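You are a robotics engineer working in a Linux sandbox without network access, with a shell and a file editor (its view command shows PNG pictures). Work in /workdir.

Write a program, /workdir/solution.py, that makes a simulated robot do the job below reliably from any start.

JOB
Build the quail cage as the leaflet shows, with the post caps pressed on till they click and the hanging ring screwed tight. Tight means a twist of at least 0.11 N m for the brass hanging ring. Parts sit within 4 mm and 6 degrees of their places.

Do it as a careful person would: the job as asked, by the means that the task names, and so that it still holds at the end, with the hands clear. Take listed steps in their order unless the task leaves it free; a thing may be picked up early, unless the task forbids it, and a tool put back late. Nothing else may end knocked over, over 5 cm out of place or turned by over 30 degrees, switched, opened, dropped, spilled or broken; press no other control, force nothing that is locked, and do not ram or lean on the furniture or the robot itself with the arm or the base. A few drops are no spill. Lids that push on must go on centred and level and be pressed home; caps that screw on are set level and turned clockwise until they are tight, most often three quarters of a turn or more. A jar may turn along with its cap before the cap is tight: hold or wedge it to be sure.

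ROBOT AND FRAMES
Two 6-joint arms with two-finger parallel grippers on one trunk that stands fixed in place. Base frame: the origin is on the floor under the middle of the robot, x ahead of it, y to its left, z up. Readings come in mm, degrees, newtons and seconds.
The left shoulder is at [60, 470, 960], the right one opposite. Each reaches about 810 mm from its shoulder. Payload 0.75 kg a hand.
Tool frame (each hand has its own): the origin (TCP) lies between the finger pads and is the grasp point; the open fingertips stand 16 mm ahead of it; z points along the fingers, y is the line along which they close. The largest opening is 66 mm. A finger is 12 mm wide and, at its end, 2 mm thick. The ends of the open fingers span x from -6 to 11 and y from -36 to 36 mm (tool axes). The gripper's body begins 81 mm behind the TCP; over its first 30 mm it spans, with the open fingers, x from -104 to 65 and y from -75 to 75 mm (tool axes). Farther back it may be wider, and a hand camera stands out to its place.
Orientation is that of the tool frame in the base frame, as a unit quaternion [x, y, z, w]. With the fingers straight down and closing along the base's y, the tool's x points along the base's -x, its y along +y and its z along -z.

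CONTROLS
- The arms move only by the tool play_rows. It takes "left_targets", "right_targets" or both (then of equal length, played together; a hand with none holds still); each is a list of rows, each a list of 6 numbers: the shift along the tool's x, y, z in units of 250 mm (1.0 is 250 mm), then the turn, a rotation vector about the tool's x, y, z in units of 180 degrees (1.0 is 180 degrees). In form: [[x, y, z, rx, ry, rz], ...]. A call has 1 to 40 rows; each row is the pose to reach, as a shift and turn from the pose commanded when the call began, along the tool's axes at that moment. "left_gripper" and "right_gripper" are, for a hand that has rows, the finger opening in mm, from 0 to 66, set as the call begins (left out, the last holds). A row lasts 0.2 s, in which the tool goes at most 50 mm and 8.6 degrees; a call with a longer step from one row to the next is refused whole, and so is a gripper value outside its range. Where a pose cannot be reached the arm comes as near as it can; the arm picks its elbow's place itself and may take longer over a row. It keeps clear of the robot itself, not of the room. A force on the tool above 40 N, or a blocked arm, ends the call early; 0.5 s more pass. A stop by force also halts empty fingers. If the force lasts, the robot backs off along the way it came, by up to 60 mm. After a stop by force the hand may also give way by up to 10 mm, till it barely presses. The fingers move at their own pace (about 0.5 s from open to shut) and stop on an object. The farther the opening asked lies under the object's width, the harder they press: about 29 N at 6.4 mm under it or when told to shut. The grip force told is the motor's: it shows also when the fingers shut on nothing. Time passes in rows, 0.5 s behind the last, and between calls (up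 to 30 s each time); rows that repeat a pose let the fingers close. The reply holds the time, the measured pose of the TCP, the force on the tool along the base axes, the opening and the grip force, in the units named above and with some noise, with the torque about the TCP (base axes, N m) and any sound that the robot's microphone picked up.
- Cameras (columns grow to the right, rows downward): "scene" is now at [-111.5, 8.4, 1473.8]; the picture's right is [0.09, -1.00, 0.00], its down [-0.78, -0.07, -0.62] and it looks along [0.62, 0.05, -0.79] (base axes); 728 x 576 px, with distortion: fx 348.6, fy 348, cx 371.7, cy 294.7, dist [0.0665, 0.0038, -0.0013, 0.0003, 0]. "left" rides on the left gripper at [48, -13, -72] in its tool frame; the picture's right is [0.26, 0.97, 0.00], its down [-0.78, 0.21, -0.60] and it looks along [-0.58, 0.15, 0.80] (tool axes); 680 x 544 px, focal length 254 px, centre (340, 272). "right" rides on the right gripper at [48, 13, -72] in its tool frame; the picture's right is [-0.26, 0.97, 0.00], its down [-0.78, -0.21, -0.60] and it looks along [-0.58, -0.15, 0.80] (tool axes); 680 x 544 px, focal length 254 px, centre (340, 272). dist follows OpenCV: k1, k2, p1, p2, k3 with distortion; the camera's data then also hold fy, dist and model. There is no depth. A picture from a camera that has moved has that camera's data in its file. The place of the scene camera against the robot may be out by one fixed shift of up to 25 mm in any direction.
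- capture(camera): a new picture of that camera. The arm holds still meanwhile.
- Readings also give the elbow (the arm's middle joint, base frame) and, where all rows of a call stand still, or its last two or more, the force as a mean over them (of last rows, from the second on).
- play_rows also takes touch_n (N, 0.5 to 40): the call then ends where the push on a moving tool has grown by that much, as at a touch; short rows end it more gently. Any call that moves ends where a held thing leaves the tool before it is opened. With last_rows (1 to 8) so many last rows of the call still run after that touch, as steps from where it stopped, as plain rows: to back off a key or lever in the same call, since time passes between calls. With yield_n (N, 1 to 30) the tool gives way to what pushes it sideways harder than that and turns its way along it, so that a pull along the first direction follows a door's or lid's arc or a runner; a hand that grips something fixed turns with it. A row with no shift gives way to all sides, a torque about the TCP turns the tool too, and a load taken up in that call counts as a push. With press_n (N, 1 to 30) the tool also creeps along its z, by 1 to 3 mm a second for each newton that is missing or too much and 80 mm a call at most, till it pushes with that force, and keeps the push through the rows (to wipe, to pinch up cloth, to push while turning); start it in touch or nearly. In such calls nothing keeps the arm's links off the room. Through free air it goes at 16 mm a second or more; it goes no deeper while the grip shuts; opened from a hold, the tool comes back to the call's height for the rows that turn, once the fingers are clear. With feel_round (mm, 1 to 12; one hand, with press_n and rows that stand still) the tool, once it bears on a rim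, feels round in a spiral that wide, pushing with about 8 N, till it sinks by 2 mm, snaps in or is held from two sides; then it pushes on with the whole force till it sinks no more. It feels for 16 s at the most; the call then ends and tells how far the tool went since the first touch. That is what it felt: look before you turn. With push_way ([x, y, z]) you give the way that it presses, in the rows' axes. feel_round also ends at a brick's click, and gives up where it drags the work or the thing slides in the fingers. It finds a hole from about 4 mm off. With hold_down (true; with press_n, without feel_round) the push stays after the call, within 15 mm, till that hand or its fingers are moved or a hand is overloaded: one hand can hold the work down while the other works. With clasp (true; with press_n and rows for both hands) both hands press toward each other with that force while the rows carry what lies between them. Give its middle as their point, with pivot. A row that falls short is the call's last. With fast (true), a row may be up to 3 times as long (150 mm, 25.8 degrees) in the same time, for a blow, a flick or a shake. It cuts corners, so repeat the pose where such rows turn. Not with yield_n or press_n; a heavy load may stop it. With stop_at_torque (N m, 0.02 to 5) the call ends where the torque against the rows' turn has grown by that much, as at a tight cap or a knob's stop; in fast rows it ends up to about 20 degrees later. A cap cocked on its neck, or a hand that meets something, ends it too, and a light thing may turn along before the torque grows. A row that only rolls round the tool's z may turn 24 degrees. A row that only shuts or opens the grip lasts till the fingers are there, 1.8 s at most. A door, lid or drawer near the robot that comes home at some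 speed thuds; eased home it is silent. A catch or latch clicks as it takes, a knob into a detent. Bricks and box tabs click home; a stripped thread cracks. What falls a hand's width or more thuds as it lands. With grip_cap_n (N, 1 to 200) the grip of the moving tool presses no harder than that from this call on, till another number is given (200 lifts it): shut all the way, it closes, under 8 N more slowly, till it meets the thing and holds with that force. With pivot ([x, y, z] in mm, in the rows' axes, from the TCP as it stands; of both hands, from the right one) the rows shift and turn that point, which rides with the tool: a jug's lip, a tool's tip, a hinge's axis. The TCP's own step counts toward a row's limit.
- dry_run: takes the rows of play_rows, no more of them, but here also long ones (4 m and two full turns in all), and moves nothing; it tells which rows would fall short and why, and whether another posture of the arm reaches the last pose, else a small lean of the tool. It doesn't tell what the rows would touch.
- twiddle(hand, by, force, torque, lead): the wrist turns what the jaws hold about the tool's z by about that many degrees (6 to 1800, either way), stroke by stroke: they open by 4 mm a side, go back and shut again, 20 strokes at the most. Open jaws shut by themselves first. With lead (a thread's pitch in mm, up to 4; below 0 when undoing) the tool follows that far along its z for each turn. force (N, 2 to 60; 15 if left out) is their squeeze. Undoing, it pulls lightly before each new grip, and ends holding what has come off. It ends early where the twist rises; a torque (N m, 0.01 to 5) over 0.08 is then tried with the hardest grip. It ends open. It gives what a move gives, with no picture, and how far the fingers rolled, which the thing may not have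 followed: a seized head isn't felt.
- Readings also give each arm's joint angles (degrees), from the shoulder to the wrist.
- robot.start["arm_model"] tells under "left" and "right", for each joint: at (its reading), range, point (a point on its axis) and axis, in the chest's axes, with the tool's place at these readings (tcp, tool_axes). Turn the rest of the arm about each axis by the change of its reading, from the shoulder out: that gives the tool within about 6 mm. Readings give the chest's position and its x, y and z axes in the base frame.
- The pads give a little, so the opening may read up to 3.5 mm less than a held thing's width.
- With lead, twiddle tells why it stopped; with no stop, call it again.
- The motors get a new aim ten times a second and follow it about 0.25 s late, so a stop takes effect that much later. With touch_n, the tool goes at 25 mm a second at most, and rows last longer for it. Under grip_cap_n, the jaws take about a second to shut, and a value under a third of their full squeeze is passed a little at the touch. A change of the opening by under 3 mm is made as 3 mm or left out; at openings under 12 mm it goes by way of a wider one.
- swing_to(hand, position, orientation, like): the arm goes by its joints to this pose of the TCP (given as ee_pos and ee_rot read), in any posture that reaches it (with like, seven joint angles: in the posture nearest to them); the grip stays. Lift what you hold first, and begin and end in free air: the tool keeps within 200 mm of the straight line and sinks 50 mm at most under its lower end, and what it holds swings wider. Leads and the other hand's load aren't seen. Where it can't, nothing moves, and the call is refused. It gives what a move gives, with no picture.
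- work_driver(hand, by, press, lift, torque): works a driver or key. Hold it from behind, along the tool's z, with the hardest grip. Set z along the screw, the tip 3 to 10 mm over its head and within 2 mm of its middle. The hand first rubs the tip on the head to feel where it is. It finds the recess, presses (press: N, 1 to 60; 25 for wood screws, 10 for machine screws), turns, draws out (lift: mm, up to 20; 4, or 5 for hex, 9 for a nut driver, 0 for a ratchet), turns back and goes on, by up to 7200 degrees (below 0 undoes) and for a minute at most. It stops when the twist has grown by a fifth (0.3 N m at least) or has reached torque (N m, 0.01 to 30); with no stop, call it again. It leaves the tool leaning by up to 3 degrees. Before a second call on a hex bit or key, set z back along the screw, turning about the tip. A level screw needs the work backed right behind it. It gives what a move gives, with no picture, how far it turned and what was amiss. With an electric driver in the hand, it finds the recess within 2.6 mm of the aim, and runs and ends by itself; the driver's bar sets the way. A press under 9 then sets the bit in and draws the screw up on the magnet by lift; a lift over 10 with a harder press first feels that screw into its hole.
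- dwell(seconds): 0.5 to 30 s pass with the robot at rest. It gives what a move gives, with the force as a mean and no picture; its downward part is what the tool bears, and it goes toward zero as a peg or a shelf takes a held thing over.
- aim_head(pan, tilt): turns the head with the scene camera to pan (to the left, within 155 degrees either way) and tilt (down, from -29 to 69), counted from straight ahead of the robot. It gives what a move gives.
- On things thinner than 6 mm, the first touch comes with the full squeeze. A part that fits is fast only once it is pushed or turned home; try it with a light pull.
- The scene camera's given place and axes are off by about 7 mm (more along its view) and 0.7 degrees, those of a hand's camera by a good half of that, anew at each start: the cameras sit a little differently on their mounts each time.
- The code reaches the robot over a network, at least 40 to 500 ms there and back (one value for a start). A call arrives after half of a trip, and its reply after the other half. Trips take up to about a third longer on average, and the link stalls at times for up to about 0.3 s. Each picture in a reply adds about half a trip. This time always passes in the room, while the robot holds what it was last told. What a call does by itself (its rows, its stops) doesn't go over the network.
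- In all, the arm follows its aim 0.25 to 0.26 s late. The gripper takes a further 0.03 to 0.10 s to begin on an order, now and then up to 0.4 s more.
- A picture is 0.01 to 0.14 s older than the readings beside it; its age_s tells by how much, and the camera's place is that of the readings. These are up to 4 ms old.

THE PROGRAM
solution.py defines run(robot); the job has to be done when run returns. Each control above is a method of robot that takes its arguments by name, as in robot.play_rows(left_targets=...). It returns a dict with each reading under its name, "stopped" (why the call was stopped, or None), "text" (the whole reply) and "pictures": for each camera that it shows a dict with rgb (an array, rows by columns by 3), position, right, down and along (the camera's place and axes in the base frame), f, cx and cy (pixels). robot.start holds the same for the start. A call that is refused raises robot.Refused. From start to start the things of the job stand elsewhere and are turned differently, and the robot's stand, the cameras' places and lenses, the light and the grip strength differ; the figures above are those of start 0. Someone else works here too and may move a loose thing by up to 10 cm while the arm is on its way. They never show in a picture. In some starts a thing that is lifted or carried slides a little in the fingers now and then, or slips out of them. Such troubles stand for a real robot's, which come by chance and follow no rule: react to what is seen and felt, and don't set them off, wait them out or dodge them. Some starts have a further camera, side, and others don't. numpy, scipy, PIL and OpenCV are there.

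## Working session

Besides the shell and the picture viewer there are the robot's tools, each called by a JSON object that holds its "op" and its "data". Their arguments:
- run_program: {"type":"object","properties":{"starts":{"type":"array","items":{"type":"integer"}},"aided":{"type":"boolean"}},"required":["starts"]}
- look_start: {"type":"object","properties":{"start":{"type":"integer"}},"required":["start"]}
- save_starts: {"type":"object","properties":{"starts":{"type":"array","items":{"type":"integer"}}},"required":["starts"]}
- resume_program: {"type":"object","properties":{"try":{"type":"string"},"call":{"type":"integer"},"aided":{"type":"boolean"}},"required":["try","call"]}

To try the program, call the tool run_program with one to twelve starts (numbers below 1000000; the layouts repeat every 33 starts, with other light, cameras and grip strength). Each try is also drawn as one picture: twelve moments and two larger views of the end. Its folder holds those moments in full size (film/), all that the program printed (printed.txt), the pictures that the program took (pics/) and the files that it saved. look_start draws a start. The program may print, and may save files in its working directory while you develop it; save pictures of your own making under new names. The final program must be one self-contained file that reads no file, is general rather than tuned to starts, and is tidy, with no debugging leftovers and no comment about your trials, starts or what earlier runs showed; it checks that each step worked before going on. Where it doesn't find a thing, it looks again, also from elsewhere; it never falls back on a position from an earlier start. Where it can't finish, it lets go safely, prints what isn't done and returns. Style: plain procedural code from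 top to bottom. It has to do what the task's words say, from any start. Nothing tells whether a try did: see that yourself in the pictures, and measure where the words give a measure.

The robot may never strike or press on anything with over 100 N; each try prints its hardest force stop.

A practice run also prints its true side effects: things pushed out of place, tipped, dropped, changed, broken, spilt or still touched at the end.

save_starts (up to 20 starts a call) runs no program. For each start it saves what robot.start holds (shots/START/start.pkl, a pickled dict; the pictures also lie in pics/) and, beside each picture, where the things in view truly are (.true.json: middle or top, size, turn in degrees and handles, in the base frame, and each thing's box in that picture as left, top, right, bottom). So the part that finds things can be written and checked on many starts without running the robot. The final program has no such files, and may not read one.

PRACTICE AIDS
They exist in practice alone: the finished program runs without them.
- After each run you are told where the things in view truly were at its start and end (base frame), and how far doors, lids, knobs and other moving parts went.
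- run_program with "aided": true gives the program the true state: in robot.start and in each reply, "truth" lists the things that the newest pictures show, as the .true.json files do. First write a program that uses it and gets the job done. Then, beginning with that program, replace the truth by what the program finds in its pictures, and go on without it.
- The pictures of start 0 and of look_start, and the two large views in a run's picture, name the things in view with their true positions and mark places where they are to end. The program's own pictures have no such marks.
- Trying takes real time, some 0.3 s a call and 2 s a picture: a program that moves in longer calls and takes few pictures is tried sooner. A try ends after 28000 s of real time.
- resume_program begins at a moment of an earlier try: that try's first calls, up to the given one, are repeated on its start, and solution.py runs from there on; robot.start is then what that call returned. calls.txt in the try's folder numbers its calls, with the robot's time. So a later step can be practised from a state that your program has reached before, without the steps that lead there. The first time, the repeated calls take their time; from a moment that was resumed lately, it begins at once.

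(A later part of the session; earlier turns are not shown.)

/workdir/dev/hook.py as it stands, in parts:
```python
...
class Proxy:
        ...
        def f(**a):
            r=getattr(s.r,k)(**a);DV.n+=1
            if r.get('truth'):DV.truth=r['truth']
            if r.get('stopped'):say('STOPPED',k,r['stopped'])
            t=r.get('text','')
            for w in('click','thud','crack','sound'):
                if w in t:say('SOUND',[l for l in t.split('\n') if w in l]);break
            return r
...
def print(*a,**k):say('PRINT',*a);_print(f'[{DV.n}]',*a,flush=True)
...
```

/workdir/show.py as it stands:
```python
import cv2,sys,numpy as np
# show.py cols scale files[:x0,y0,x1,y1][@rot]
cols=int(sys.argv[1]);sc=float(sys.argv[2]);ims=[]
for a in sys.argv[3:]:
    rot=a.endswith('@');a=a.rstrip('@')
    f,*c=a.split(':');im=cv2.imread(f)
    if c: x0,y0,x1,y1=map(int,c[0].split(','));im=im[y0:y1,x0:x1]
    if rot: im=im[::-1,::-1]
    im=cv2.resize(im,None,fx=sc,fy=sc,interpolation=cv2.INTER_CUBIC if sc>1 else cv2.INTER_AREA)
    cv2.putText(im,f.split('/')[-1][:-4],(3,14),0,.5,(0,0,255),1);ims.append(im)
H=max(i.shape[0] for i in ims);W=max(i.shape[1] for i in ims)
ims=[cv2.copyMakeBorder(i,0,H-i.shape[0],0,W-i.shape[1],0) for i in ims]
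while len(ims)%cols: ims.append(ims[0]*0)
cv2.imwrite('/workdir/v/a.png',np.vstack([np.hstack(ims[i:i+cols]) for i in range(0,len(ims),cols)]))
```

{"op": "run_program", "data": {"starts": [0,2,6,19,10], "aided": true}}

```text
start 0: the program ran to its end; ended at 1426 s after 882 calls; force stops 0; side effects: none; picture: runs/011_start0/film.png
truly, at the start (base frame, mm): cage floor middle [541.0, 92.0, 748.0], turned -9.0 degrees; yellow seed cup middle [363.0, 134.0, 749.0], turned 20.0 degrees; blue grit cup middle [298.0, 376.0, 749.0], turned -2.0 degrees; white sand dish middle [373.0, 209.0, 749.0], turned 86.0 degrees; grooved corner post middle [395.0, -90.0, 828.0], turned -90.0 degrees; grooved corner post middle [460.0, -90.0, 828.0], turned -90.0 degrees; grooved corner post middle [525.0, -90.0, 828.0], turned -90.0 degrees; grooved corner post middle [590.0, -90.0, 828.0], turned -90.0 degrees; red feeding gate middle [360.0, 350.0, 762.0], turned -90.0 degrees; teal cage door middle [420.0, 350.0, 785.0], turned -90.0 degrees; barred wall panel middle [480.0, 350.0, 808.0], turned -90.0 degrees; barred wall panel middle [540.0, 350.0, 808.0], turned -90.0 degrees; barred wall panel middle [600.0, 350.0, 808.0], turned -90.0 degrees; domed cage roof middle [563.0, -320.0, 775.0], turned -174.0 degrees; brass post cap middle [351.0, -208.0, 744.0], turned -170.0 degrees; brass post cap middle [282.0, -237.0, 744.0], turned -149.0 degrees
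truly, at the end (base frame, mm): cage floor middle [339.0, 94.0, 748.0], turned -1.0 degrees; yellow seed cup middle [303.0, 54.0, 765.0], turned -9.0 degrees; blue grit cup middle [374.0, 54.0, 765.0], turned 73.0 degrees; white sand dish middle [340.0, 127.0, 765.0], turned 160.0 degrees; grooved corner post middle [431.0, 178.0, 839.0], turned -91.0 degrees; grooved corner post middle [250.0, 181.0, 839.0], turned -1.0 degrees; grooved corner post middle [429.0, 5.0, 839.0], turned -1.0 degrees; grooved corner post middle [246.0, 10.0, 839.0], turned -91.0 degrees; red feeding gate middle [340.0, 9.0, 804.0], turned 177.0 degrees; teal cage door middle [420.0, 350.0, 785.0], turned -90.0 degrees; barred wall panel middle [248.0, 95.0, 833.0], turned 89.0 degrees; barred wall panel middle [430.0, 93.0, 833.0], turned -91.0 degrees; barred wall panel middle [340.0, 179.0, 832.0], turned 179.0 degrees; domed cage roof middle [563.0, -320.0, 775.0], turned -174.0 degrees; brass post cap middle [351.0, -208.0, 744.0], turned -170.0 degrees; brass post cap middle [648.0, -105.0, 744.0], turned -107.0 degrees
[84] Trying again: the cap 0 is not where it was
[435] Trying again: the left arm finds no clear way
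[688] Trying again: the gate does not go into its place
[807] Trying again: the door is not where it was
[832] Trying again: not found: door
[856] Trying again: not found: door
[882] END Trouble('not found: door')

start 2: the program ran to its end; ended at 897 s after 609 calls; force stops 0; side effects: qafas post is still touched; picture: runs/011_start2/film.png
truly, at the start (base frame, mm): cage floor middle [562.0, 17.0, 748.0], turned 88.0 degrees; yellow seed cup middle [388.0, 94.0, 749.0], turned -115.0 degrees; blue grit cup middle [307.0, -64.0, 749.0], turned -83.0 degrees; white sand dish middle [377.0, 7.0, 749.0], turned 174.0 degrees; grooved corner post middle [395.0, -190.0, 828.0], turned -90.0 degrees; grooved corner post middle [460.0, -190.0, 828.0], turned -90.0 degrees; grooved corner post middle [525.0, -190.0, 828.0], turned -90.0 degrees; grooved corner post middle [590.0, -190.0, 828.0], turned -90.0 degrees; red feeding gate middle [360.0, 250.0, 762.0], turned -90.0 degrees; teal cage door middle [420.0, 250.0, 785.0], turned -90.0 degrees; barred wall panel middle [480.0, 250.0, 808.0], turned -90.0 degrees; barred wall panel middle [540.0, 250.0, 808.0], turned -90.0 degrees; barred wall panel middle [600.0, 250.0, 808.0], turned -90.0 degrees; domed cage roof middle [519.0, -356.0, 775.0], turned 171.0 degrees; brass post cap middle [496.0, -126.0, 744.0], turned -37.0 degrees; brass post cap middle [347.0, -126.0, 744.0], turned 32.0 degrees
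truly, at the end (base frame, mm): cage floor middle [340.0, 51.0, 748.0], turned -179.0 degrees; yellow seed cup middle [374.0, 93.0, 765.0], turned -173.0 degrees; blue grit cup middle [304.0, 90.0, 765.0], turned 24.0 degrees; white sand dish middle [341.0, 17.0, 765.0], turned 159.0 degrees; grooved corner post middle [424.0, 137.0, 839.0], turned -88.0 degrees; grooved corner post middle [250.0, 124.0, 861.0], turned -91.0 degrees; grooved corner post middle [525.0, -190.0, 828.0], turned -90.0 degrees; grooved corner post middle [590.0, -190.0, 828.0], turned -90.0 degrees; red feeding gate middle [360.0, 250.0, 762.0], turned -90.0 degrees; teal cage door middle [420.0, 250.0, 785.0], turned -90.0 degrees; barred wall panel middle [480.0, 250.0, 808.0], turned -90.0 degrees; barred wall panel middle [540.0, 250.0, 808.0], turned -90.0 degrees; barred wall panel middle [600.0, 250.0, 808.0], turned -90.0 degrees; domed cage roof middle [519.0, -356.0, 775.0], turned 171.0 degrees; brass post cap middle [526.0, 463.0, 744.0], turned -52.0 degrees; brass post cap middle [300.0, -476.0, 744.0], turned 48.0 degrees
[64] Trying again: the blue is not where it was
[201] Trying again: the floor does not come to the building place
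[432] Trying again: the post 1 does not go into its place
[482] Trying again: the post 1 does not go into its place
[543] Trying again: the post 1 does not go into its place
[609] END Trouble('the post 1 does not go into its place')

start 6: the program ran to its end; ended at 911 s after 625 calls; force stops 0; side effects: none; picture: runs/011_start6/film.png
truly, at the start (base frame, mm): cage floor middle [555.0, 104.0, 748.0], turned -42.0 degrees; yellow seed cup middle [293.0, -192.0, 749.0], turned 74.0 degrees; blue grit cup middle [349.0, 186.0, 749.0], turned -172.0 degrees; white sand dish middle [360.0, 62.0, 749.0], turned -178.0 degrees; grooved corner post middle [395.0, -90.0, 828.0], turned -90.0 degrees; grooved corner post middle [460.0, -90.0, 828.0], turned -90.0 degrees; grooved corner post middle [525.0, -90.0, 828.0], turned -90.0 degrees; grooved corner post middle [590.0, -90.0, 828.0], turned -90.0 degrees; red feeding gate middle [360.0, 350.0, 762.0], turned -90.0 degrees; teal cage door middle [420.0, 350.0, 785.0], turned -90.0 degrees; barred wall panel middle [480.0, 350.0, 808.0], turned -90.0 degrees; barred wall panel middle [540.0, 350.0, 808.0], turned -90.0 degrees; barred wall panel middle [600.0, 350.0, 808.0], turned -90.0 degrees; domed cage roof middle [447.0, -352.0, 775.0], turned -171.0 degrees; brass post cap middle [636.0, -244.0, 744.0], turned -45.0 degrees; brass post cap middle [295.0, -107.0, 744.0], turned 78.0 degrees
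truly, at the end (base frame, mm): cage floor middle [337.0, 94.0, 748.0], turned 2.0 degrees; yellow seed cup middle [302.0, 53.0, 765.0], turned -13.0 degrees; blue grit cup middle [373.0, 56.0, 765.0], turned 26.0 degrees; white sand dish middle [334.0, 128.0, 765.0], turned -10.0 degrees; grooved corner post middle [418.0, 182.0, 839.0], turned -87.0 degrees; grooved corner post middle [248.0, 176.0, 839.0], turned 2.0 degrees; grooved corner post middle [402.0, -84.0, 765.0], turned -18.0 degrees; grooved corner post middle [255.0, 6.0, 839.0], turned -88.0 degrees; red feeding gate middle [339.0, 11.0, 786.0], turned -177.0 degrees; teal cage door middle [420.0, 350.0, 785.0], turned -90.0 degrees; barred wall panel middle [252.0, 92.0, 832.0], turned 92.0 degrees; barred wall panel middle [422.0, 96.0, 832.0], turned 92.0 degrees; barred wall panel middle [333.0, 179.0, 832.0], turned 2.0 degrees; domed cage roof middle [447.0, -352.0, 775.0], turned -171.0 degrees; brass post cap middle [636.0, -244.0, 744.0], turned -45.0 degrees; brass post cap middle [439.0, 592.0, 744.0], turned -90.0 degrees
[466] Trying again: the left arm finds no clear way
[539] Trying again: the wall 1 is not fully in its place
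[621] Trying again: the gate is not fully in its place
[623] Trying again: no grasp brings the gate to its place
[624] Trying again: no grasp brings the gate to its place
[625] END Trouble('no grasp brings the gate to its place')

start 19: the program ran to its end; ended at 1162 s after 711 calls; force stops 4, the hardest at 51 N; side effects: qafas panel is still touched; picture: runs/011_start19/film.png
truly, at the start (base frame, mm): cage floor middle [535.0, 48.0, 748.0], turned 36.0 degrees; yellow seed cup middle [309.0, 115.0, 749.0], turned -117.0 degrees; blue grit cup middle [280.0, 193.0, 749.0], turned -27.0 degrees; white sand dish middle [295.0, -44.0, 749.0], turned -38.0 degrees; grooved corner post middle [395.0, -140.0, 828.0], turned -90.0 degrees; grooved corner post middle [460.0, -140.0, 828.0], turned -90.0 degrees; grooved corner post middle [525.0, -140.0, 828.0], turned -90.0 degrees; grooved corner post middle [590.0, -140.0, 828.0], turned -90.0 degrees; red feeding gate middle [360.0, 300.0, 762.0], turned -90.0 degrees; teal cage door middle [420.0, 300.0, 785.0], turned -90.0 degrees; barred wall panel middle [480.0, 300.0, 808.0], turned -90.0 degrees; barred wall panel middle [540.0, 300.0, 808.0], turned -90.0 degrees; barred wall panel middle [600.0, 300.0, 808.0], turned -90.0 degrees; domed cage roof middle [575.0, -378.0, 775.0], turned 93.0 degrees; brass post cap middle [408.0, -269.0, 744.0], turned 9.0 degrees; brass post cap middle [277.0, -254.0, 744.0], turned 47.0 degrees
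truly, at the end (base frame, mm): 
[480] Trying again: the wall 0 is not fully in its place
[621] Trying again: the wall 1 is not fully in its place
[638] Trying again: the left arm finds no clear way
[641] Trying again: the left arm finds no clear way
[696] Trying again: the left arm was stopped: stopped in row 5 (left hand): the force on the tool passed its limit at 49 N (the readings are from after the stop); the commanded pose is now the measured one
[701] Trying again: the left arm was stopped: stopped in row 5 (left hand): the force on the tool passed its limit at 51 N (the readings are from after the stop); the commanded pose is now the measured one
[706] Trying again: the left arm was stopped: stopped in row 6 (left hand): the force on the tool passed its limit at 41 N (the readings are from after the stop); the commanded pose is now the measured one
[711] END Trouble('the left arm was stopped: stopped in row 5 (left hand): the force on the tool passed its limit at 46 N (the readings are from after the stop); the commanded pose is now the measured one')

start 10: the program ran to its end; ended at 565 s after 382 calls; force stops 0; side effects: none; picture: runs/011_start10/film.png
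truly, at the start (base frame, mm): cage floor middle [598.0, 154.0, 748.0], turned -21.0 degrees; yellow seed cup middle [371.0, 215.0, 749.0], turned 89.0 degrees; blue grit cup middle [369.0, 25.0, 749.0], turned 157.0 degrees; white sand dish middle [307.0, 119.0, 749.0], turned -29.0 degrees; grooved corner post middle [445.0, -40.0, 828.0], turned -90.0 degrees; grooved corner post middle [510.0, -40.0, 828.0], turned -90.0 degrees; grooved corner post middle [575.0, -40.0, 828.0], turned -90.0 degrees; grooved corner post middle [640.0, -40.0, 828.0], turned -90.0 degrees; red feeding gate middle [410.0, 400.0, 762.0], turned -90.0 degrees; teal cage door middle [470.0, 400.0, 785.0], turned -90.0 degrees; barred wall panel middle [530.0, 400.0, 808.0], turned -90.0 degrees; barred wall panel middle [590.0, 400.0, 808.0], turned -90.0 degrees; barred wall panel middle [650.0, 400.0, 808.0], turned -90.0 degrees; domed cage roof middle [714.0, -214.0, 775.0], turned -50.0 degrees; brass post cap middle [402.0, -117.0, 744.0], turned -69.0 degrees; brass post cap middle [456.0, -203.0, 744.0], turned -82.0 degrees
truly, at the end (base frame, mm): cage floor middle [394.0, 113.0, 748.0], turned 3.0 degrees; yellow seed cup middle [360.0, 72.0, 765.0], turned 32.0 degrees; blue grit cup middle [432.0, 75.0, 765.0], turned -80.0 degrees; white sand dish middle [392.0, 147.0, 765.0], turned 5.0 degrees; grooved corner post middle [474.0, 202.0, 839.0], turned -87.0 degrees; grooved corner post middle [304.0, 193.0, 839.0], turned 4.0 degrees; grooved corner post middle [484.0, 33.0, 839.0], turned 3.0 degrees; grooved corner post middle [314.0, 23.0, 839.0], turned -86.0 degrees; red feeding gate middle [410.0, 400.0, 762.0], turned -90.0 degrees; teal cage door middle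 [470.0, 400.0, 785.0], turned -90.0 degrees; barred wall panel middle [530.0, 400.0, 808.0], turned -90.0 degrees; barred wall panel middle [590.0, 400.0, 808.0], turned -90.0 degrees; barred wall panel middle [650.0, 400.0, 808.0], turned -90.0 degrees; domed cage roof middle [714.0, -214.0, 775.0], turned -50.0 degrees; brass post cap middle [402.0, -117.0, 744.0], turned -69.0 degrees; brass post cap middle [456.0, -203.0, 744.0], turned -82.0 degrees
[380] Trying again: no grasp brings the wall 2 to its place
[381] Trying again: no grasp brings the wall 2 to its place
[382] Trying again: no grasp brings the wall 2 to its place
[382] END Trouble('no grasp brings the wall 2 to its place')
```

```bash
cd /workdir; cat > dev/lg.sh <<'E'
#!/bin/bash
# lg.sh run from to [m]  (m: with moves)
if [ -z "$4" ]; then F='^\[[0-9]* [0-9]*s\]   [lr] \['; else F='zzzz'; fi
grep "^\[" /workdir/runs/$1/log.txt | awk -F'[][ ]' -v a=$2 -v b=$3 '$2>=a && $2<=b' | grep -v "$F" | sed -E 's/ [0-9]+s\]/]/; s/ +/ /g; s/\[ /[/g; s/ \]/]/g; s/racks=[0-9]+ //' | cut -c1-${W:-170}
E
chmod +x dev/lg.sh; ls runs/011_start0/film; dev/lg.sh 011_start0 240 450 | grep -v fingers | head -120
```

```text
00_0s.png
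01_42s.png
02_86s.png
03_142s.png
04_227s.png
05_361s.png
06_499s.png
07_686s.png
08_846s.png
09_1043s.png
10_1220s.png
11_1426s.png
[241] look l post0=78
[241] est-true floor[-0.6 -0. -0.4]t0/0.0 post 0[-0.7 0. -1.5]t0/0.2
[244] look lr floor=81 post0=93
[244] est-true floor[-1. -0.1 -0.4]t0/0.1 post 0[-0.5 0.8 -1.1]t0/0.1
[247] look lr floor=79 post0=95
[247] est-true floor[-1. -0.1 -0.4]t0/0.1 post 0[-1.1 -0.2 -1.]t0/0.2
[258] lowered to 0.4
[262] look lr floor=77 post0=97 post 0:[-0.1 -0.1 1.8 -0. -0.1 0.3]
[262] est-true floor[-1.2 0. -0.5]t0/0.1 post 0[-1.6 0.3 -0.1]t0/0.2
[262] CK place_post wall 730 cpu 30
[262] plan post 1 ('right', 0.5, 'tilt', 40, 'w', 22, array([0., 0., 118.]), 'drop', 0)
[267] look r post1=81
[267] est-true floor[-1.2 0. -0.5]t0/0.1 post 0[-1.6 0.3 -0.1]t0/0.2 post 1[-0.6 -1.1 -0.5]t0/0.2
[269] look r post1=80
[269] est-true floor[-1.2 0. -0.5]t0/0.1 post 0[-1.6 0.3 -0.1]t0/0.2 post 1[-0.3 -1.3 -0.5]t0/0.2
[277] look r post1=80 post 1:[1.5 -2. 1.4 -0.7 0. 0.1]
[277] est-true floor[-1.2 0. -0.5]t0/0.1 post 0[-1.6 0.3 -0.1]t0/0.2 post 1[1. -1.7 1.2]t0/0.4
[281] look rl floor=89 post0=95 post1=76 post 1:[-0.8 0.6 -1.8 0.1 0.2 -0.2]
[281] est-true floor[-1.5 -0.1 -0.5]t0/0.1 post 0[-1.8 0.3 -0.1]t0/0.1 post 1[-0.8 -0.9 -0.9]t0/0.3
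[284] look rl floor=90 post0=92 post1=80
[284] est-true floor[-1.6 0. -0.5]t0/0.1 post 0[-1.9 0.4 -0.]t0/0.0 post 1[-1.7 -1. -0.4]t0/0.2
[301] lowered to 1.5
[305] look rl floor=94 post0=96 post1=82 floor:[-1.4 1.6 0. -0. 0. -1.] post 1:[0.3 2.9 0.8 -0.2 0.3 -1.1]
[305] est-true floor[-1. -0.4 -0.4]t0/0.1 post 0[-1.7 0.5 -0.1]t0/0.0 post 1[-1.4 -1. -1.5]t0/0.4
[305] CK place_post wall 838 cpu 32
[305] plan post 2 ('right', 0.16, 'tilt', 20, 'w', 22, array([0., 0., 118.]), 'drop', 0)
[308] look r post2=84
[308] est-true floor[-1. -0.4 -0.4]t0/0.1 post 0[-1.7 0.5 -0.1]t0/0.0 post 1[-1.4 -1. -1.4]t0/0.5 post 2[-0.6 -2. -0.6]t0/0.1
[310] look r post2=88
[310] est-true floor[-1. -0.4 -0.4]t0/0.1 post 0[-1.7 0.5 -0.1]t0/0.0 post 1[-1.4 -1. -1.4]t0/0.5 post 2[-0.6 -1.9 -0.6]t0/0.1
[318] look r post2=77
[318] est-true floor[-1. -0.4 -0.4]t0/0.1 post 0[-1.7 0.5 -0.1]t0/0.0 post 1[-1.4 -1. -1.5]t0/0.5 post 2[0.2 -2.1 -0.5]t0/0.5
[322] look rl floor=74 post0=84 post1=80 post2=86
[322] est-true floor[-0.5 -0.6 -0.3]t0/0.2 post 0[-1. 0.8 -0.3]t0/0.1 post 1[-1.1 -1.1 -1.4]t0/0.5 post 2[-0.1 -0.5 0.]t1/0.4
[325] look rl floor=68 post0=86 post1=80 post2=66
[325] est-true floor[-0.5 -0.6 -0.4]t0/0.2 post 0[-1. 0.6 -0.4]t0/0.1 post 1[-1. -1.1 -1.4]t0/0.5 post 2[0.5 -0. -0.2]t0/0.6
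[332] lowered to 0.4
[336] look rl floor=68 post0=86 post1=80 post2=80
[336] est-true floor[-0.3 -0.9 -0.4]t0/0.2 post 0[-0.5 0. -0.2]t0/0.1 post 1[-0.5 -1.1 -1.3]t0/0.4 post 2[0.2 -0.7 -1.3]t0/0.2
[336] CK place_post wall 919 cpu 34
[336] plan post 3 ('right', 0.48, 'tilt', 40, 'w', 22, array([0., 0., 118.]), 'drop', 0)
[339] look r post3=81
[339] est-true floor[-0.3 -0.9 -0.4]t0/0.2 post 0[-0.5 0. -0.2]t0/0.1 post 1[-0.5 -1.1 -1.3]t0/0.4 post 2[0.2 -0.8 -1.3]t0/0.2 post 3[-0.7 -1.4 -0.5]t0/0.3
[341] look r post3=71
[341] est-true floor[-0.3 -0.9 -0.4]t0/0.2 post 0[-0.5 0. -0.2]t0/0.1 post 1[-0.5 -1.1 -1.3]t0/0.4 post 2[0.2 -0.8 -1.3]t0/0.2 post 3[-0.5 -1.2 -0.5]t0/0.3
[346] look r post3=79 post 3:[3.3 0.5 0.7 0.5 -1.2 -2.8]
[346] est-true floor[-0.3 -0.9 -0.4]t0/0.2 post 0[-0.5 0. -0.2]t0/0.1 post 1[-0.5 -1.1 -1.3]t0/0.4 post 2[0.2 -0.7 -1.3]t0/0.2 post 3[0. -2.1 0.8]t1/0.9
[349] look rl floor=87 post0=100 post1=51 post3=82 post 3:[1.7 0.3 -3. -0.1 -0.7 0.4]
[349] est-true floor[-0.3 -0.7 -0.3]t0/0.2 post 0[-0.5 0.1 -0.1]t0/0.1 post 1[-0.7 -1.1 -1.6]t0/0.3 post 2[0.1 -0.5 -1.3]t0/0.3 post 3[0.8 -0.9 -2.1]t1/0.9
[352] look rl floor=91 post1=49 post2=67 post3=84
[352] est-true floor[-0.3 -0.6 -0.3]t0/0.2 post 0[-0.5 0.1 -0.1]t0/0.1 post 1[-0.7 -1.1 -1.6]t0/0.2 post 2[0.1 -0.6 -1.3]t0/0.1 post 3[1.7 -1.1 -2.2]t1/0.5
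[361] lowered to 11.8
[368] look rl floor=86 post1=91 post2=88 post3=91 post 3:[-4. -0.4 0.4 -0. 2.2 1.]
[368] est-true floor[-1.2 -0.1 -0.4]t0/0.1 post 0[-1.3 0.4 -0.]t0/0.2 post 1[-1.6 -0.7 -1.5]t0/0.1 post 2[-0.8 -0.3 -1.5]t0/0.1 post 3[0.4 -1. -1.7]t2/2.2
[375] lowered to 0.8
[379] look rl floor=88 post0=100 post1=89 post2=91 post3=94 post 3:[0.8 0.2 0.7 -0. -0. 3.]
[379] est-true floor[-1.4 -0.1 -0.4]t0/0.1 post 0[-1.7 0.6 -0.1]t0/0.2 post 1[-1.9 -0.9 -1.5]t0/0.2 post 2[-0.8 -0.1 -1.5]t0/0.1 post 3[-0.6 -0.5 -1.]t0/0.1
[379] CK place_wall left wall 1062 cpu 38
[379] plan wall 2 ('left', 0.29, 'tilt', 0, 'w', 6, array([0., 0., 133.]), 'drop', 0)
[379] plan wall 2 ('left', 0.27, 'tilt', 0, 'w', 6, array([0., 0., 133.]), 'drop', 0)
[379] plan wall 2 ('left', 0.48, 'tilt', 20, 'w', 6, array([0., 0., 133.]), 'drop', 0)
[379] plan wall 0 ('left', 0.23, 'tilt', 0, 'w', 6, array([0., 0., 133.]), 'drop', 0)
[385] look l wall0=77 wall 0:[1.6 -0. 0. -0. -0.3 -0.1]
[385] est-true floor[-1.4 -0.1 -0.4]t0/0.1 post 0[-1.7 0.6 -0.1]t0/0.2 post 1[-1.8 -0.9 -1.5]t0/0.2 post 2[-0.8 -0.1 -1.5]t0/0.1 post 3[-0.6 -0.5 -1.]t0/0.1 wall 0[-0.1 -
[387] look l wall0=77
[387] est-true floor[-1.4 -0.1 -0.4]t0/0.1 post 0[-1.7 0.6 -0.1]t0/0.2 post 1[-1.8 -0.9 -1.5]t0/0.2 post 2[-0.8 -0.1 -1.5]t0/0.1 post 3[-0.6 -0.5 -1.]t0/0.1 wall 0[-0.1 -
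[392] look l wall0=76
[392] est-true floor[-1.4 -0.1 -0.4]t0/0.1 post 0[-1.7 0.6 -0.1]t0/0.2 post 1[-1.9 -0.9 -1.5]t0/0.2 post 2[-0.8 -0.1 -1.5]t0/0.1 post 3[-0.6 -0.5 -1.]t0/0.1 wall 0[0.6 -1
[397] look lr floor=52 post0=85 post1=88 post2=95 post3=89 wall0=76 wall 0:[-0.1 0.9 -2.7 1.4 0. 0.6]
[397] est-true floor[-1.3 -0.1 -0.4]t0/0.1 post 0[-1.6 0.6 -0.1]t0/0.2 post 1[-1.6 -0.9 -1.5]t0/0.2 post 2[-0.7 0.1 -1.5]t0/0.1 post 3[-0.4 -0.4 -0.9]t0/0.2 wall 0[-0.9 -
[400] look lr floor=59 post0=78 post1=93 post2=100 post3=81 wall0=81
[400] est-true floor[-1.5 -0.1 -0.4]t0/0.1 post 0[-1.9 0.7 -0.1]t0/0.1 post 1[-1.8 -0.9 -1.6]t0/0.2 post 2[-1. 0.1 -1.4]t0/0.1 post 3[-0.6 -0.3 -1.]t0/0.2 wall 0[-0.6 -0.
[417] lowered to 0.2
[421] look lr floor=69 post0=87 post1=78 post2=95 post3=80 wall0=89
[421] est-true floor[-1.7 0.4 -0.5]t0/0.1 post 0[-1.9 1.1 -0.2]t0/0.1 post 1[-1.8 -0.2 -1.6]t0/0.1 post 2[-1.2 0.5 -1.5]t0/0.1 post 3[-0.9 0.3 -1.]t0/0.2 wall 0[-1.6 0.1 
[421] CK place_wall back wall 1214 cpu 40
[421] plan wall 2 ('left', 0.26, 'tilt', 0, 'w', 6, array([0., 0., 133.]), 'drop', 0)
[421] plan wall 2 ('left', 0.48, 'tilt', 20, 'w', 6, array([0., 0., 133.]), 'drop', 0)
[421] plan wall 2 ('left', 0.26, 'tilt', 0, 'w', 6, array([0., 0., 133.]), 'drop', 0)
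[425] look l wall2=77 wall 2:[1.9 0.1 -0. -0. -0.2 -0.2]
[425] est-true floor[-1.6 0.4 -0.5]t0/0.1 post 0[-1.9 1.1 -0.2]t0/0.1 post 1[-1.8 -0.2 -1.6]t0/0.1 post 2[-1.2 0.5 -1.5]t0/0.1 post 3[-0.9 0.3 -1.]t0/0.2 wall 2[0.3 -0.1 
[427] look l wall2=79
[427] est-true floor[-1.6 0.4 -0.5]t0/0.1 post 0[-1.9 1.1 -0.2]t0/0.1 post 1[-1.8 -0.2 -1.6]t0/0.1 post 2[-1.2 0.5 -1.5]t0/0.1 post 3[-0.9 0.3 -1.]t0/0.2 wall 2[0.3 -0.2 
[433] look l wall2=82
[433] est-true floor[-1.7 0.4 -0.5]t0/0.1 post 0[-1.9 1.1 -0.2]t0/0.1 post 1[-1.8 -0.2 -1.6]t0/0.1 post 2[-1.2 0.5 -1.5]t0/0.1 post 3[-0.9 0.3 -1.]t0/0.2 wall 2[-0.8 -0.9
[435] PRINT Trying again: the left arm finds no clear way
[436] look l wall2=73
[436] est-true floor[-1.6 0.4 -0.5]t0/0.1 post 0[-1.9 1.1 -0.2]t0/0.1 post 1[-1.8 -0.2 -1.6]t0/0.1 post 2[-1.2 0.5 -1.5]t0/0.1 post 3[-0.9 0.3 -1.]t0/0.2 wall 2[-1.1 -1. 
[440] look lr floor=47 post0=10 post1=20 post2=90 wall2=50 wall 2:[0.9 0.4 -2.7 0.1 0.7 0.2]
[440] est-true floor[-1.9 0.5 -0.5]t0/0.1 post 0[-2. 0.9 -0.]t0/0.2 post 1[-1.9 -0.1 -1.5]t0/0.1 post 2[-1.7 0.3 -1.5]t0/0.1 post 3[-1.3 0.5 -1.]t0/0.1 wall 2[-1.4 0.2 -0
[443] look lr floor=48 post0=84 post1=33 post2=33 wall2=66
[443] est-true floor[3.9 0.3 -0.5]t0/0.1 post 0[2. 0.4 -0.]t1/0.2 post 1[4.1 -0.2 -1.5]t0/0.1 post 2[3.9 -0.1 -1.6]t0/0.1 post 3[4.4 0.3 -1.1]t0/0.1 wall 2[-1.1 0.4 -1.6]
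```

```bash
cd /workdir; cat > dev/lg.py <<'E'
import sys,re,glob,numpy as np
run,a,b=sys.argv[1],int(sys.argv[2]),int(sys.argv[3]);mv='m' in sys.argv[4:];out=[]
for l in open(glob.glob(f'/workdir/runs/{run}')[0]+'/log.txt'):
    m=re.match(r'\[(\d+) \d+s\] *(.*)',l)
    if not m or not a<=int(m[1])<=b:continue
    t=re.sub(r' +',' ',m[2]).replace('[ ','[').replace(' ]',']')
    if re.match(r'[lr] \[',t) and not mv or t.startswith(('anchor','plan')) and 'p' not in sys.argv[4:] and not mv:continue
    if t.startswith('fingers') and not mv and not t.startswith('fingers 0'):continue
    if t.startswith('est-true'):
        E=[(n,np.array(list(map(float,v.split()))),tt) for n,v,tt in re.findall(r'(\w+(?: \d)?)\[(.*?)\](t\S+)',t[9:])];f=[e for e in E if e[0]=='floor']
        out[-1]+=' |'+(f' F{f[0][1][:2]}' if f else '')+''.join(f' {n}{(v-(f[0][1] if f else 0)).round(1)}{tt}' for k,(n,v,tt) in enumerate(E) if n!='floor' and(k==len(E)-1 or abs(v-(f[0][1] if f else 0)).max()>2.5));out[-1]=re.sub(r' +',' ',out[-1]);continue
    if t.startswith('look'):t=re.sub(r'racks=\d+ ','',t[5:]).replace('post','p').replace('floor','f').replace('wall','w')
    if t.startswith('CK'):t=t.split(' wall ')[0] if 'place wall' not in t else t
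    out.append(m[1]+' '+t[:230])
print('\n'.join(out))
E
python3 dev/lg.py 011_start0 433 445 m;python3 dev/lg.py 011_start0 446 830
```

```text
433 l w2=82 | F[-1.7 0.4] wall 2[ 0.9 -1.3 -0.3]t0/0.7
435 r [330. -470. 1080.] err [1. -0. 0.1 -0.2 0.1 0.2] F [8.1, 0.1, 4.9] 
435 PRINT Trying again: the left arm finds no clear way
436 l w2=73 | F[-1.6 0.4] wall 2[ 0.5 -1.4 -1.9]t1/0.9
438 l [344. 179.1 1081.1] err [0.3 0. 1.8 -0.4 -0.2 -0.2] F [10.8, -11.3, 7.7] 
440 lr f=47 p0=10 p1=20 p2=90 w2=50 w 2:[0.9 0.4 -2.7 0.1 0.7 0.2] | F[-1.9 0.5] wall 2[ 0.5 -0.3 -0.4]t1/0.5
441 l [348.1 178.8 1055.] err [-0.3 0.6 1.2 -0. 0.2 0.1] F [11.4, -10.6, 5.3] 
443 lr f=48 p0=84 p1=33 p2=33 w2=66 | F[3.9 0.3] wall 2[-5. 0.1 -1.1]t0/0.6
444 l [347.3 178.8 1053.7] err [-0. 0. 0.2 0.2 0.1 0.1] F [11.2, -10.7, 6.2] 
445 l [347.3 178.8 1050.7] err [-0.3 -0.4 0.2 -0. -0.2 0.] F [10.3, -10.4, 5.1] 
458 lowered to 4.6
463 lr f=53 p0=83 p1=25 p2=69 p3=44 w2=79 w 2:[-6.3 0.8 -2.2 0.1 4.1 -0.1] | F[3.2 0.1] wall 2[-1.8 0.3 -2.5]t4/3.9
480 lowered to 3.3
484 lr f=53 p0=79 p1=67 p2=80 p3=62 w2=44 | F[ 2.4 -0.1] wall 2[ 0.6 -2.4 2.5]t1/0.3
503 lowered to 3.9
508 lr f=57 p0=81 p1=63 p2=32 p3=75 w2=67 w 2:[-2.5 0.4 -2.7 -0.6 1.8 -0.5] | F[ 1.2 -0.4] wall 2[-1.9 -0.8 1.2]t2/2.0
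526 lowered to 1.6
530 lr f=62 p0=77 p1=56 p2=93 p3=72 w2=79 | F[-0.3 -0.4] wall 2[-0.5 -0.3 0.2]t0/0.1
530 CK place_wall right
533 l f=61 w1=81 | F[-0.4 -0.4] wall 1[-1. -0.1 1.1]t0/0.1
535 l f=46 w1=80 | F[-0.4 -0.4] wall 1[0. 0.4 1. ]t0/0.1
538 fingers 0 4.9 29.5
540 l f=48 p0=92 w1=86 | F[-0.3 -0.4] wall 1[-0.1 1.6 1.4]t0/0.3
543 lr f=44 p0=71 p1=62 p2=78 p3=69 w1=89 w 1:[-1. 0.2 -2.1 -0.3 0.5 0.] | F[-0.2 -0.2] wall 1[-1.4 0.1 -0.7]t1/1.0
546 lr f=54 p0=69 p1=67 p2=79 p3=60 w1=90 | F[-0.3 -0.2] wall 1[-0.5 0.7 -1.3]t0/0.0
561 lowered to 0.6
565 lr f=60 p0=59 p1=66 p2=88 p3=84 w1=91 | F[-0.4 -0.4] wall 1[-0.4 0.1 0.1]t0/0.5
565 CK place gate
568 l gate=62 | F[-0.4 -0.4] gate[-1.9 -0.2 0.7]t0/0.0
570 l gate=46 | F[-0.4 -0.4] gate[-1.7 -0.7 0.7]t0/0.3
575 fingers 0 4.9 29.4
577 l gate=77 gate:[-0.6 1. -0.8 -1.7 0.4 0.1] | F[-0.4 -0.4] gate[-2.4 1.1 0.4]t0/1.8
581 lr f=65 p0=69 p2=75 p3=71 gate=61 | F[-0.6 -0.1] gate[0.6 0.3 0.5]t2/1.1
584 lr f=58 p0=57 p2=84 p3=65 gate=71 | F[-0.8 0.1] gate[1.3 0.3 0.8]t1/0.1
612 lowered to 53.5
619 lr f=59 p0=72 p2=85 p3=69 gate=64 | F[-2. 0.2] gate[-3.3 0.3 7.1]t16/1.5
631 lowered to 63.3
635 lr f=56 p0=74 p2=94 p3=80 gate=68 gate:[2.3 0.5 -1.2 0. -1.5 1.3] | F[-1.6 0.4] gate[-17. 0.7 13.9]t46/1.6
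652 lowered to 64.8
660 lr f=66 p0=69 p2=88 p3=83 gate=68 gate:[3. -0. -2.6 0.4 2. 0.7] | F[-0.8 -0.2] gate[-16.6 0.5 13.1]t49/2.2
670 lowered to 61.9
674 lr f=59 p0=68 p1=8 p2=94 p3=80 gate=68 | F[-0.5 0.1] gate[-17. 1.1 14. ]t50/0.2
687 lowered to 60.5
688 PRINT Trying again: the gate does not go into its place
690 l f=48 p0=37 p2=72 gate=74 gate:[1.7 0.7 -1.6 0.6 0.7 0.3] | F[-0.6 0.1] post 0[-3.8 -0.7 0.1]t4/0.2 post 2[-6.1 1.6 -1.2]t5/0.1 gate[-14.6 0.9 11.1]t46/0.7
693 lr f=59 p0=34 p1=11 p2=78 p3=79 gate=74 | F[-0.9 0.1] post 0[-3.9 -0.5 0. ]t4/0.3 post 2[-5.8 1.8 -1.3]t5/0.2 gate[-13.6 0.8 10.1]t46/0.4
696 lr f=56 p0=34 p2=81 p3=83 gate=78 | F[-0.9 0.1] post 0[-4. -0.5 0. ]t4/0.3 post 2[-5.7 1.8 -1.4]t5/0.2 gate[-14.2 1.4 10.9]t46/1.6
709 lowered to 54.1
716 lr f=61 p0=58 p1=50 p2=96 p3=64 gate=74 | F[0.1 0.1] gate[-13.1 0.3 9.6]t40/0.6
730 lowered to 46.2
734 lr f=67 p0=58 p1=71 p2=100 p3=64 gate=59 | F[0.2 0.4] gate[-9.3 -0.5 7.6]t33/0.7
752 lowered to 54.9
758 lr f=64 p0=81 p2=100 p3=79 gate=68 | F[-1. 0.2] gate[-11.9 0.3 9.8]t41/0.6
773 lowered to 48.8
777 lr f=58 p0=75 p1=8 p2=100 p3=82 gate=71 | F[-0.8 0.4] gate[-9.8 0. 8.6]t36/0.8
798 lowered to 16.4
802 lr f=62 p0=22 p2=38 p3=31 gate=56 | F[-0.4 0.5] post 0[-5.1 -0.5 0.1]t4/0.1 post 1[ 6.2 -0.4 -1.1]t4/0.2 post 2[-6.2 2.8 -0.9]t5/0.1 post 3[7.5 1. 0.1]t5/0.2 gate[ -1.8 0.5 -16.9]t14/0.4
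802 CK place door
805 l f=47 door=41 | F[-0.3 0.3] post 0[-5.1 -0.4 0.1]t4/0.1 post 1[ 6.2 -0.4 -1.1]t4/0.1 post 2[-6.2 2.9 -0.9]t5/0.1 post 3[7.6 1. 0. ]t5/0.2 door[-0.3 -0.3 1. ]t0/0.7
807 l f=40 door=42 | F[-0.3 0.4] post 0[-5.1 -0.5 0.1]t4/0.1 post 1[ 6.2 -0.5 -1.1]t4/0.2 post 2[-6.1 2.8 -0.9]t5/0.1 post 3[7.6 0.9 0. ]t5/0.2 door[-1.8 -4. 0.9]t0/1.2
807 discover left scans doo29
807 PRINT Trying again: the door is not where it was
810 l ring=52
810 discover left scans doo46
812 r f=12 roof=49 cap1=84 cap2=94 cap3=80
812 discover right scans
814 l racks=81
814 discover left scans
816 l f=27 p0=30 p1=43 gate=25 w0=72 w1=45 w2=74 dish=57 yellow=54 ring=62
816 discover left scans doo39
818 r roof=89 cap3=64
818 discover right scans
820 l f=24 p0=20 p1=19 p2=27 p3=31 gate=22 w0=44 w1=25 w2=81 dish=85 blue=54 yellow=79
820 discover left scans doo37
822 r roof=60
822 discover right scans
824 r f=47 roof=22 p0=17 p1=33 p2=24 p3=27 gate=12 w0=22 w1=58 w2=76 dish=98 blue=65 yellow=99 ring=56 cap0=15 cap1=34 cap2=5 cap3=34
824 discover right scans
826 r f=21 roof=30 p0=21 w1=38 w2=40 ring=41 cap0=50
826 discover right scans doo40
828 l ring=58
828 discover left scans
830 l f=25 p0=40
830 discover left scans doo43 doo44
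```

```bash
cd /workdir; python3 dev/lg.py 011_start0 565 616 m | cut -c1-140; python3 show.py 2 0.55 runs/011_start0/o_0583.jpg runs/011_start0/o_0584.jpg runs/011_start0/o_0619.jpg runs/011_start0/o_0635.jpg
```

```text
565 lr f=60 p0=59 p1=66 p2=88 p3=84 w1=91 | F[-0.4 -0.4] wall 1[-0.4 0.1 0.1]t0/0.5
565 CK place gate
565 plan gate ('left', 2.63, 'tilt', 20, 'w', 6, array([32., 0., 40.]), 'drop', 16)
566 l [358. 364.6 832.5] err [0.6 1. 0.7 -0.1 -0.2 0.] F [3.4, -2.4, 5.9] 
567 r [386.4 -121.9 1090.6] err [0. 0. 1.4 0.3 0.1 -0.1] F [-13.7, -8.1, -7.0] 
568 l gate=62 | F[-0.4 -0.4] gate[-1.9 -0.2 0.7]t0/0.0
569 l [357.4 372.6 810.9] err [-0.3 -0.2 0.7 -0.1 -0.3 0.2] F [2.2, -3.2, 5.1] 
570 l gate=46 | F[-0.4 -0.4] gate[-1.7 -0.7 0.7]t0/0.3
571 l [358. 374.2 805.2] err [-1.9 1.3 -0.6 0.2 0.5 -0.1] F [-3.2, 0.7, 3.9] 
572 l [358. 374.2 805.2] err [2.3 -0.5 1.4 0.1 -0.3 -0.] F [-1.3, 2.1, -6.5] 
573 l [357.9 379.7 790.2] err [1.5 -1.4 0.9 -0. -0.3 -0.2] F [3.1, -3.5, 4.7] 
574 l [357.9 379.7 790.2] err [0.6 -0.6 -0.5 -0.1 0. 0.2] F [2.3, -2.5, 3.6] 
575 fingers 0 4.9 29.4
576 l [357.2 379.3 833.9] err [0.5 2.1 0.5 0.1 -0.1 -0.] F [-1.7, 1.2, -8.8] c
577 l gate=77 gate:[-0.6 1. -0.8 -1.7 0.4 0.1] | F[-0.4 -0.4] gate[-2.4 1.1 0.4]t0/1.8
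579 l [365.7 8.9 988.1] err [2.4 -2.1 2.3 -0.6 -0.3 0.] F [9.7, -20.2, 4.0] 
581 lr f=65 p0=69 p2=75 p3=71 gate=61 | F[-0.6 -0.1] gate[0.6 0.3 0.5]t2/1.1
582 l [365.8 8.7 960.3] err [0.9 0.8 -2.8 0.2 -0.3 0.1] F [1.8, -3.2, 4.4] 
584 lr f=58 p0=57 p2=84 p3=65 gate=71 | F[-0.8 0.1] gate[1.3 0.3 0.8]t1/0.1
585 l [365.8 8.8 958.5] err [0.8 0.8 -2.2 0.3 -0.1 0.1] F [-6.8, 15.1, -3.6] 
586 l [365.8 8.8 958.5] err [-0.8 0. 3.5 -0.3 0. -0.3] F [0.9, -0.7, -5.9] 
587 l [365.8 8.8 958.5] err [0.1 -0.6 -1. 0.1 0.1 -0.3] F [-7.1, 16.1, -3.8] 
588 l [365.8 8.8 958.5] err [0.1 1.6 -2.3 0.3 -0.1 0.2] F [8.4, -14.9, 1.0] 
589 l [365.8 8.8 955.5] err [0.7 -0.6 -0.5 -0.1 -0.2 0.] F [-2.4, 5.7, 0.9] 
590 l [365.8 8.8 952.5] err [0.3 -1. -0.4 0. 0. -0.] F [-2.5, 7.2, 1.1] c
591 l [365.8 8.8 949.5] err [-0.5 -1.6 2.6 -0. 0. -0.] F [4.8, -8.5, -1.8] c
592 l [365.8 8.8 946.5] err [1.5 -0.8 3.7 -0.1 -0.2 -0.2] F [8.2, -17.5, 2.0] c
593 l [367. 8.2 943.5] err [1.1 -0. 1.9 -0.1 -0.1 0.1] F [-1.3, 1.2, 1.8] c
594 l [367.8 8.1 940.5] err [0.7 -0.3 1.2 0.1 -0. 0.1] F [-1.1, 0.4, 3.3] c
595 l [368.3 8. 937.5] err [0.3 -0.7 2.8 0.1 -0. -0.] F [-1.7, 0.9, 3.6] c
596 l [368.5 7.5 934.5] err [0.5 -1.1 2.6 0. -0. -0.2] F [1.7, -3.8, 4.9] c
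597 l [368.9 6.9 931.5] err [0.3 -1. 2.5 0.1 0. -0.2] F [1.2, -1.9, 4.1] c
598 l [369.1 6.3 928.5] err [0.6 -0.8 2.7 -0. 0.1 -0.1] F [1.1, -3.5, 5.5] c
599 l [369.5 5.7 925.5] err [0.2 -0. 2.2 0. 0.1 0.] F [1.7, -4.0, 5.2] c
600 l [369.6 5.7 922.5] err [0.5 -0.8 2.8 0. -0. -0.] F [2.8, -3.8, 5.6] c
601 l [369.9 5.2 919.5] err [0.8 -0.6 3.4 -0. -0.1 0.] F [2.4, -4.7, 6.3] c
602 l [370.6 4.7 916.5] err [0.9 -0.9 3.7 -0. -0.2 -0.1] F [-0.1, -3.7, 6.8] c
603 l [371.3 4.1 913.5] err [1.7 -0.2 2.4 0. -0.1 -0.1] F [1.7, -4.2, 7.3] c
604 l [372.6 4. 910.5] err [0.2 0.2 1.2 0.3 -0. -0.2] F [-1.2, 1.1, 4.5] c
605 l [372.8 4.4 885.5] err [1.2 -1.6 7.9 -0.2 -0.3 -0.3] F [-0.3, -2.4, 8.9] c
606 l [373.8 3.3 882.5] err [-0. -0.8 5.3 -0.1 -0.1 -0.3] F [-1.6, -3.0, 8.6] c
607 l [373.9 2.8 879.5] err [0.6 -1.1 7.6 -0.4 -0.3 -0.3] F [-0.6, -3.0, 10.2] c
608 l [374.5 1.9 876.5] err [-0.4 -0.1 5.1 -0.1 -0.1 -0.3] F [-3.5, 0.7, 7.7] c
609 l [374.3 1.9 873.5] err [0.3 -0.6 7.8 -0.2 -0.2 -0.3] F [-1.7, -1.4, 9.9] c
610 l [374.6 1.4 870.5] err [-0.8 -0.2 3.5 -0. 0.1 0.3] F [-5.4, 4.5, 7.3] c
611 l [374. 1.1 867.5] err [0.2 -0.7 6.1 -0.2 -0.2 0.3] F [-2.3, -0.1, 9.0] c
612 l [374.3 0.4 864.5] err [-1.4 0.2 2.3 0.3 0.4 -0.1] F [-5.4, 5.3, 5.4] c
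612 lowered to 53.5
613 l [365.8 8.8 965.5] err [0.6 -0.1 -0.2 -0. 0.3 -0.2] F [-0.6, 2.1, -7.0] c
616 r [216.1 -89.9 942.7] err [1.5 0.5 6.4 0.9 -0.6 -0.3] F [0.6, 3.3, 3.3] 
```

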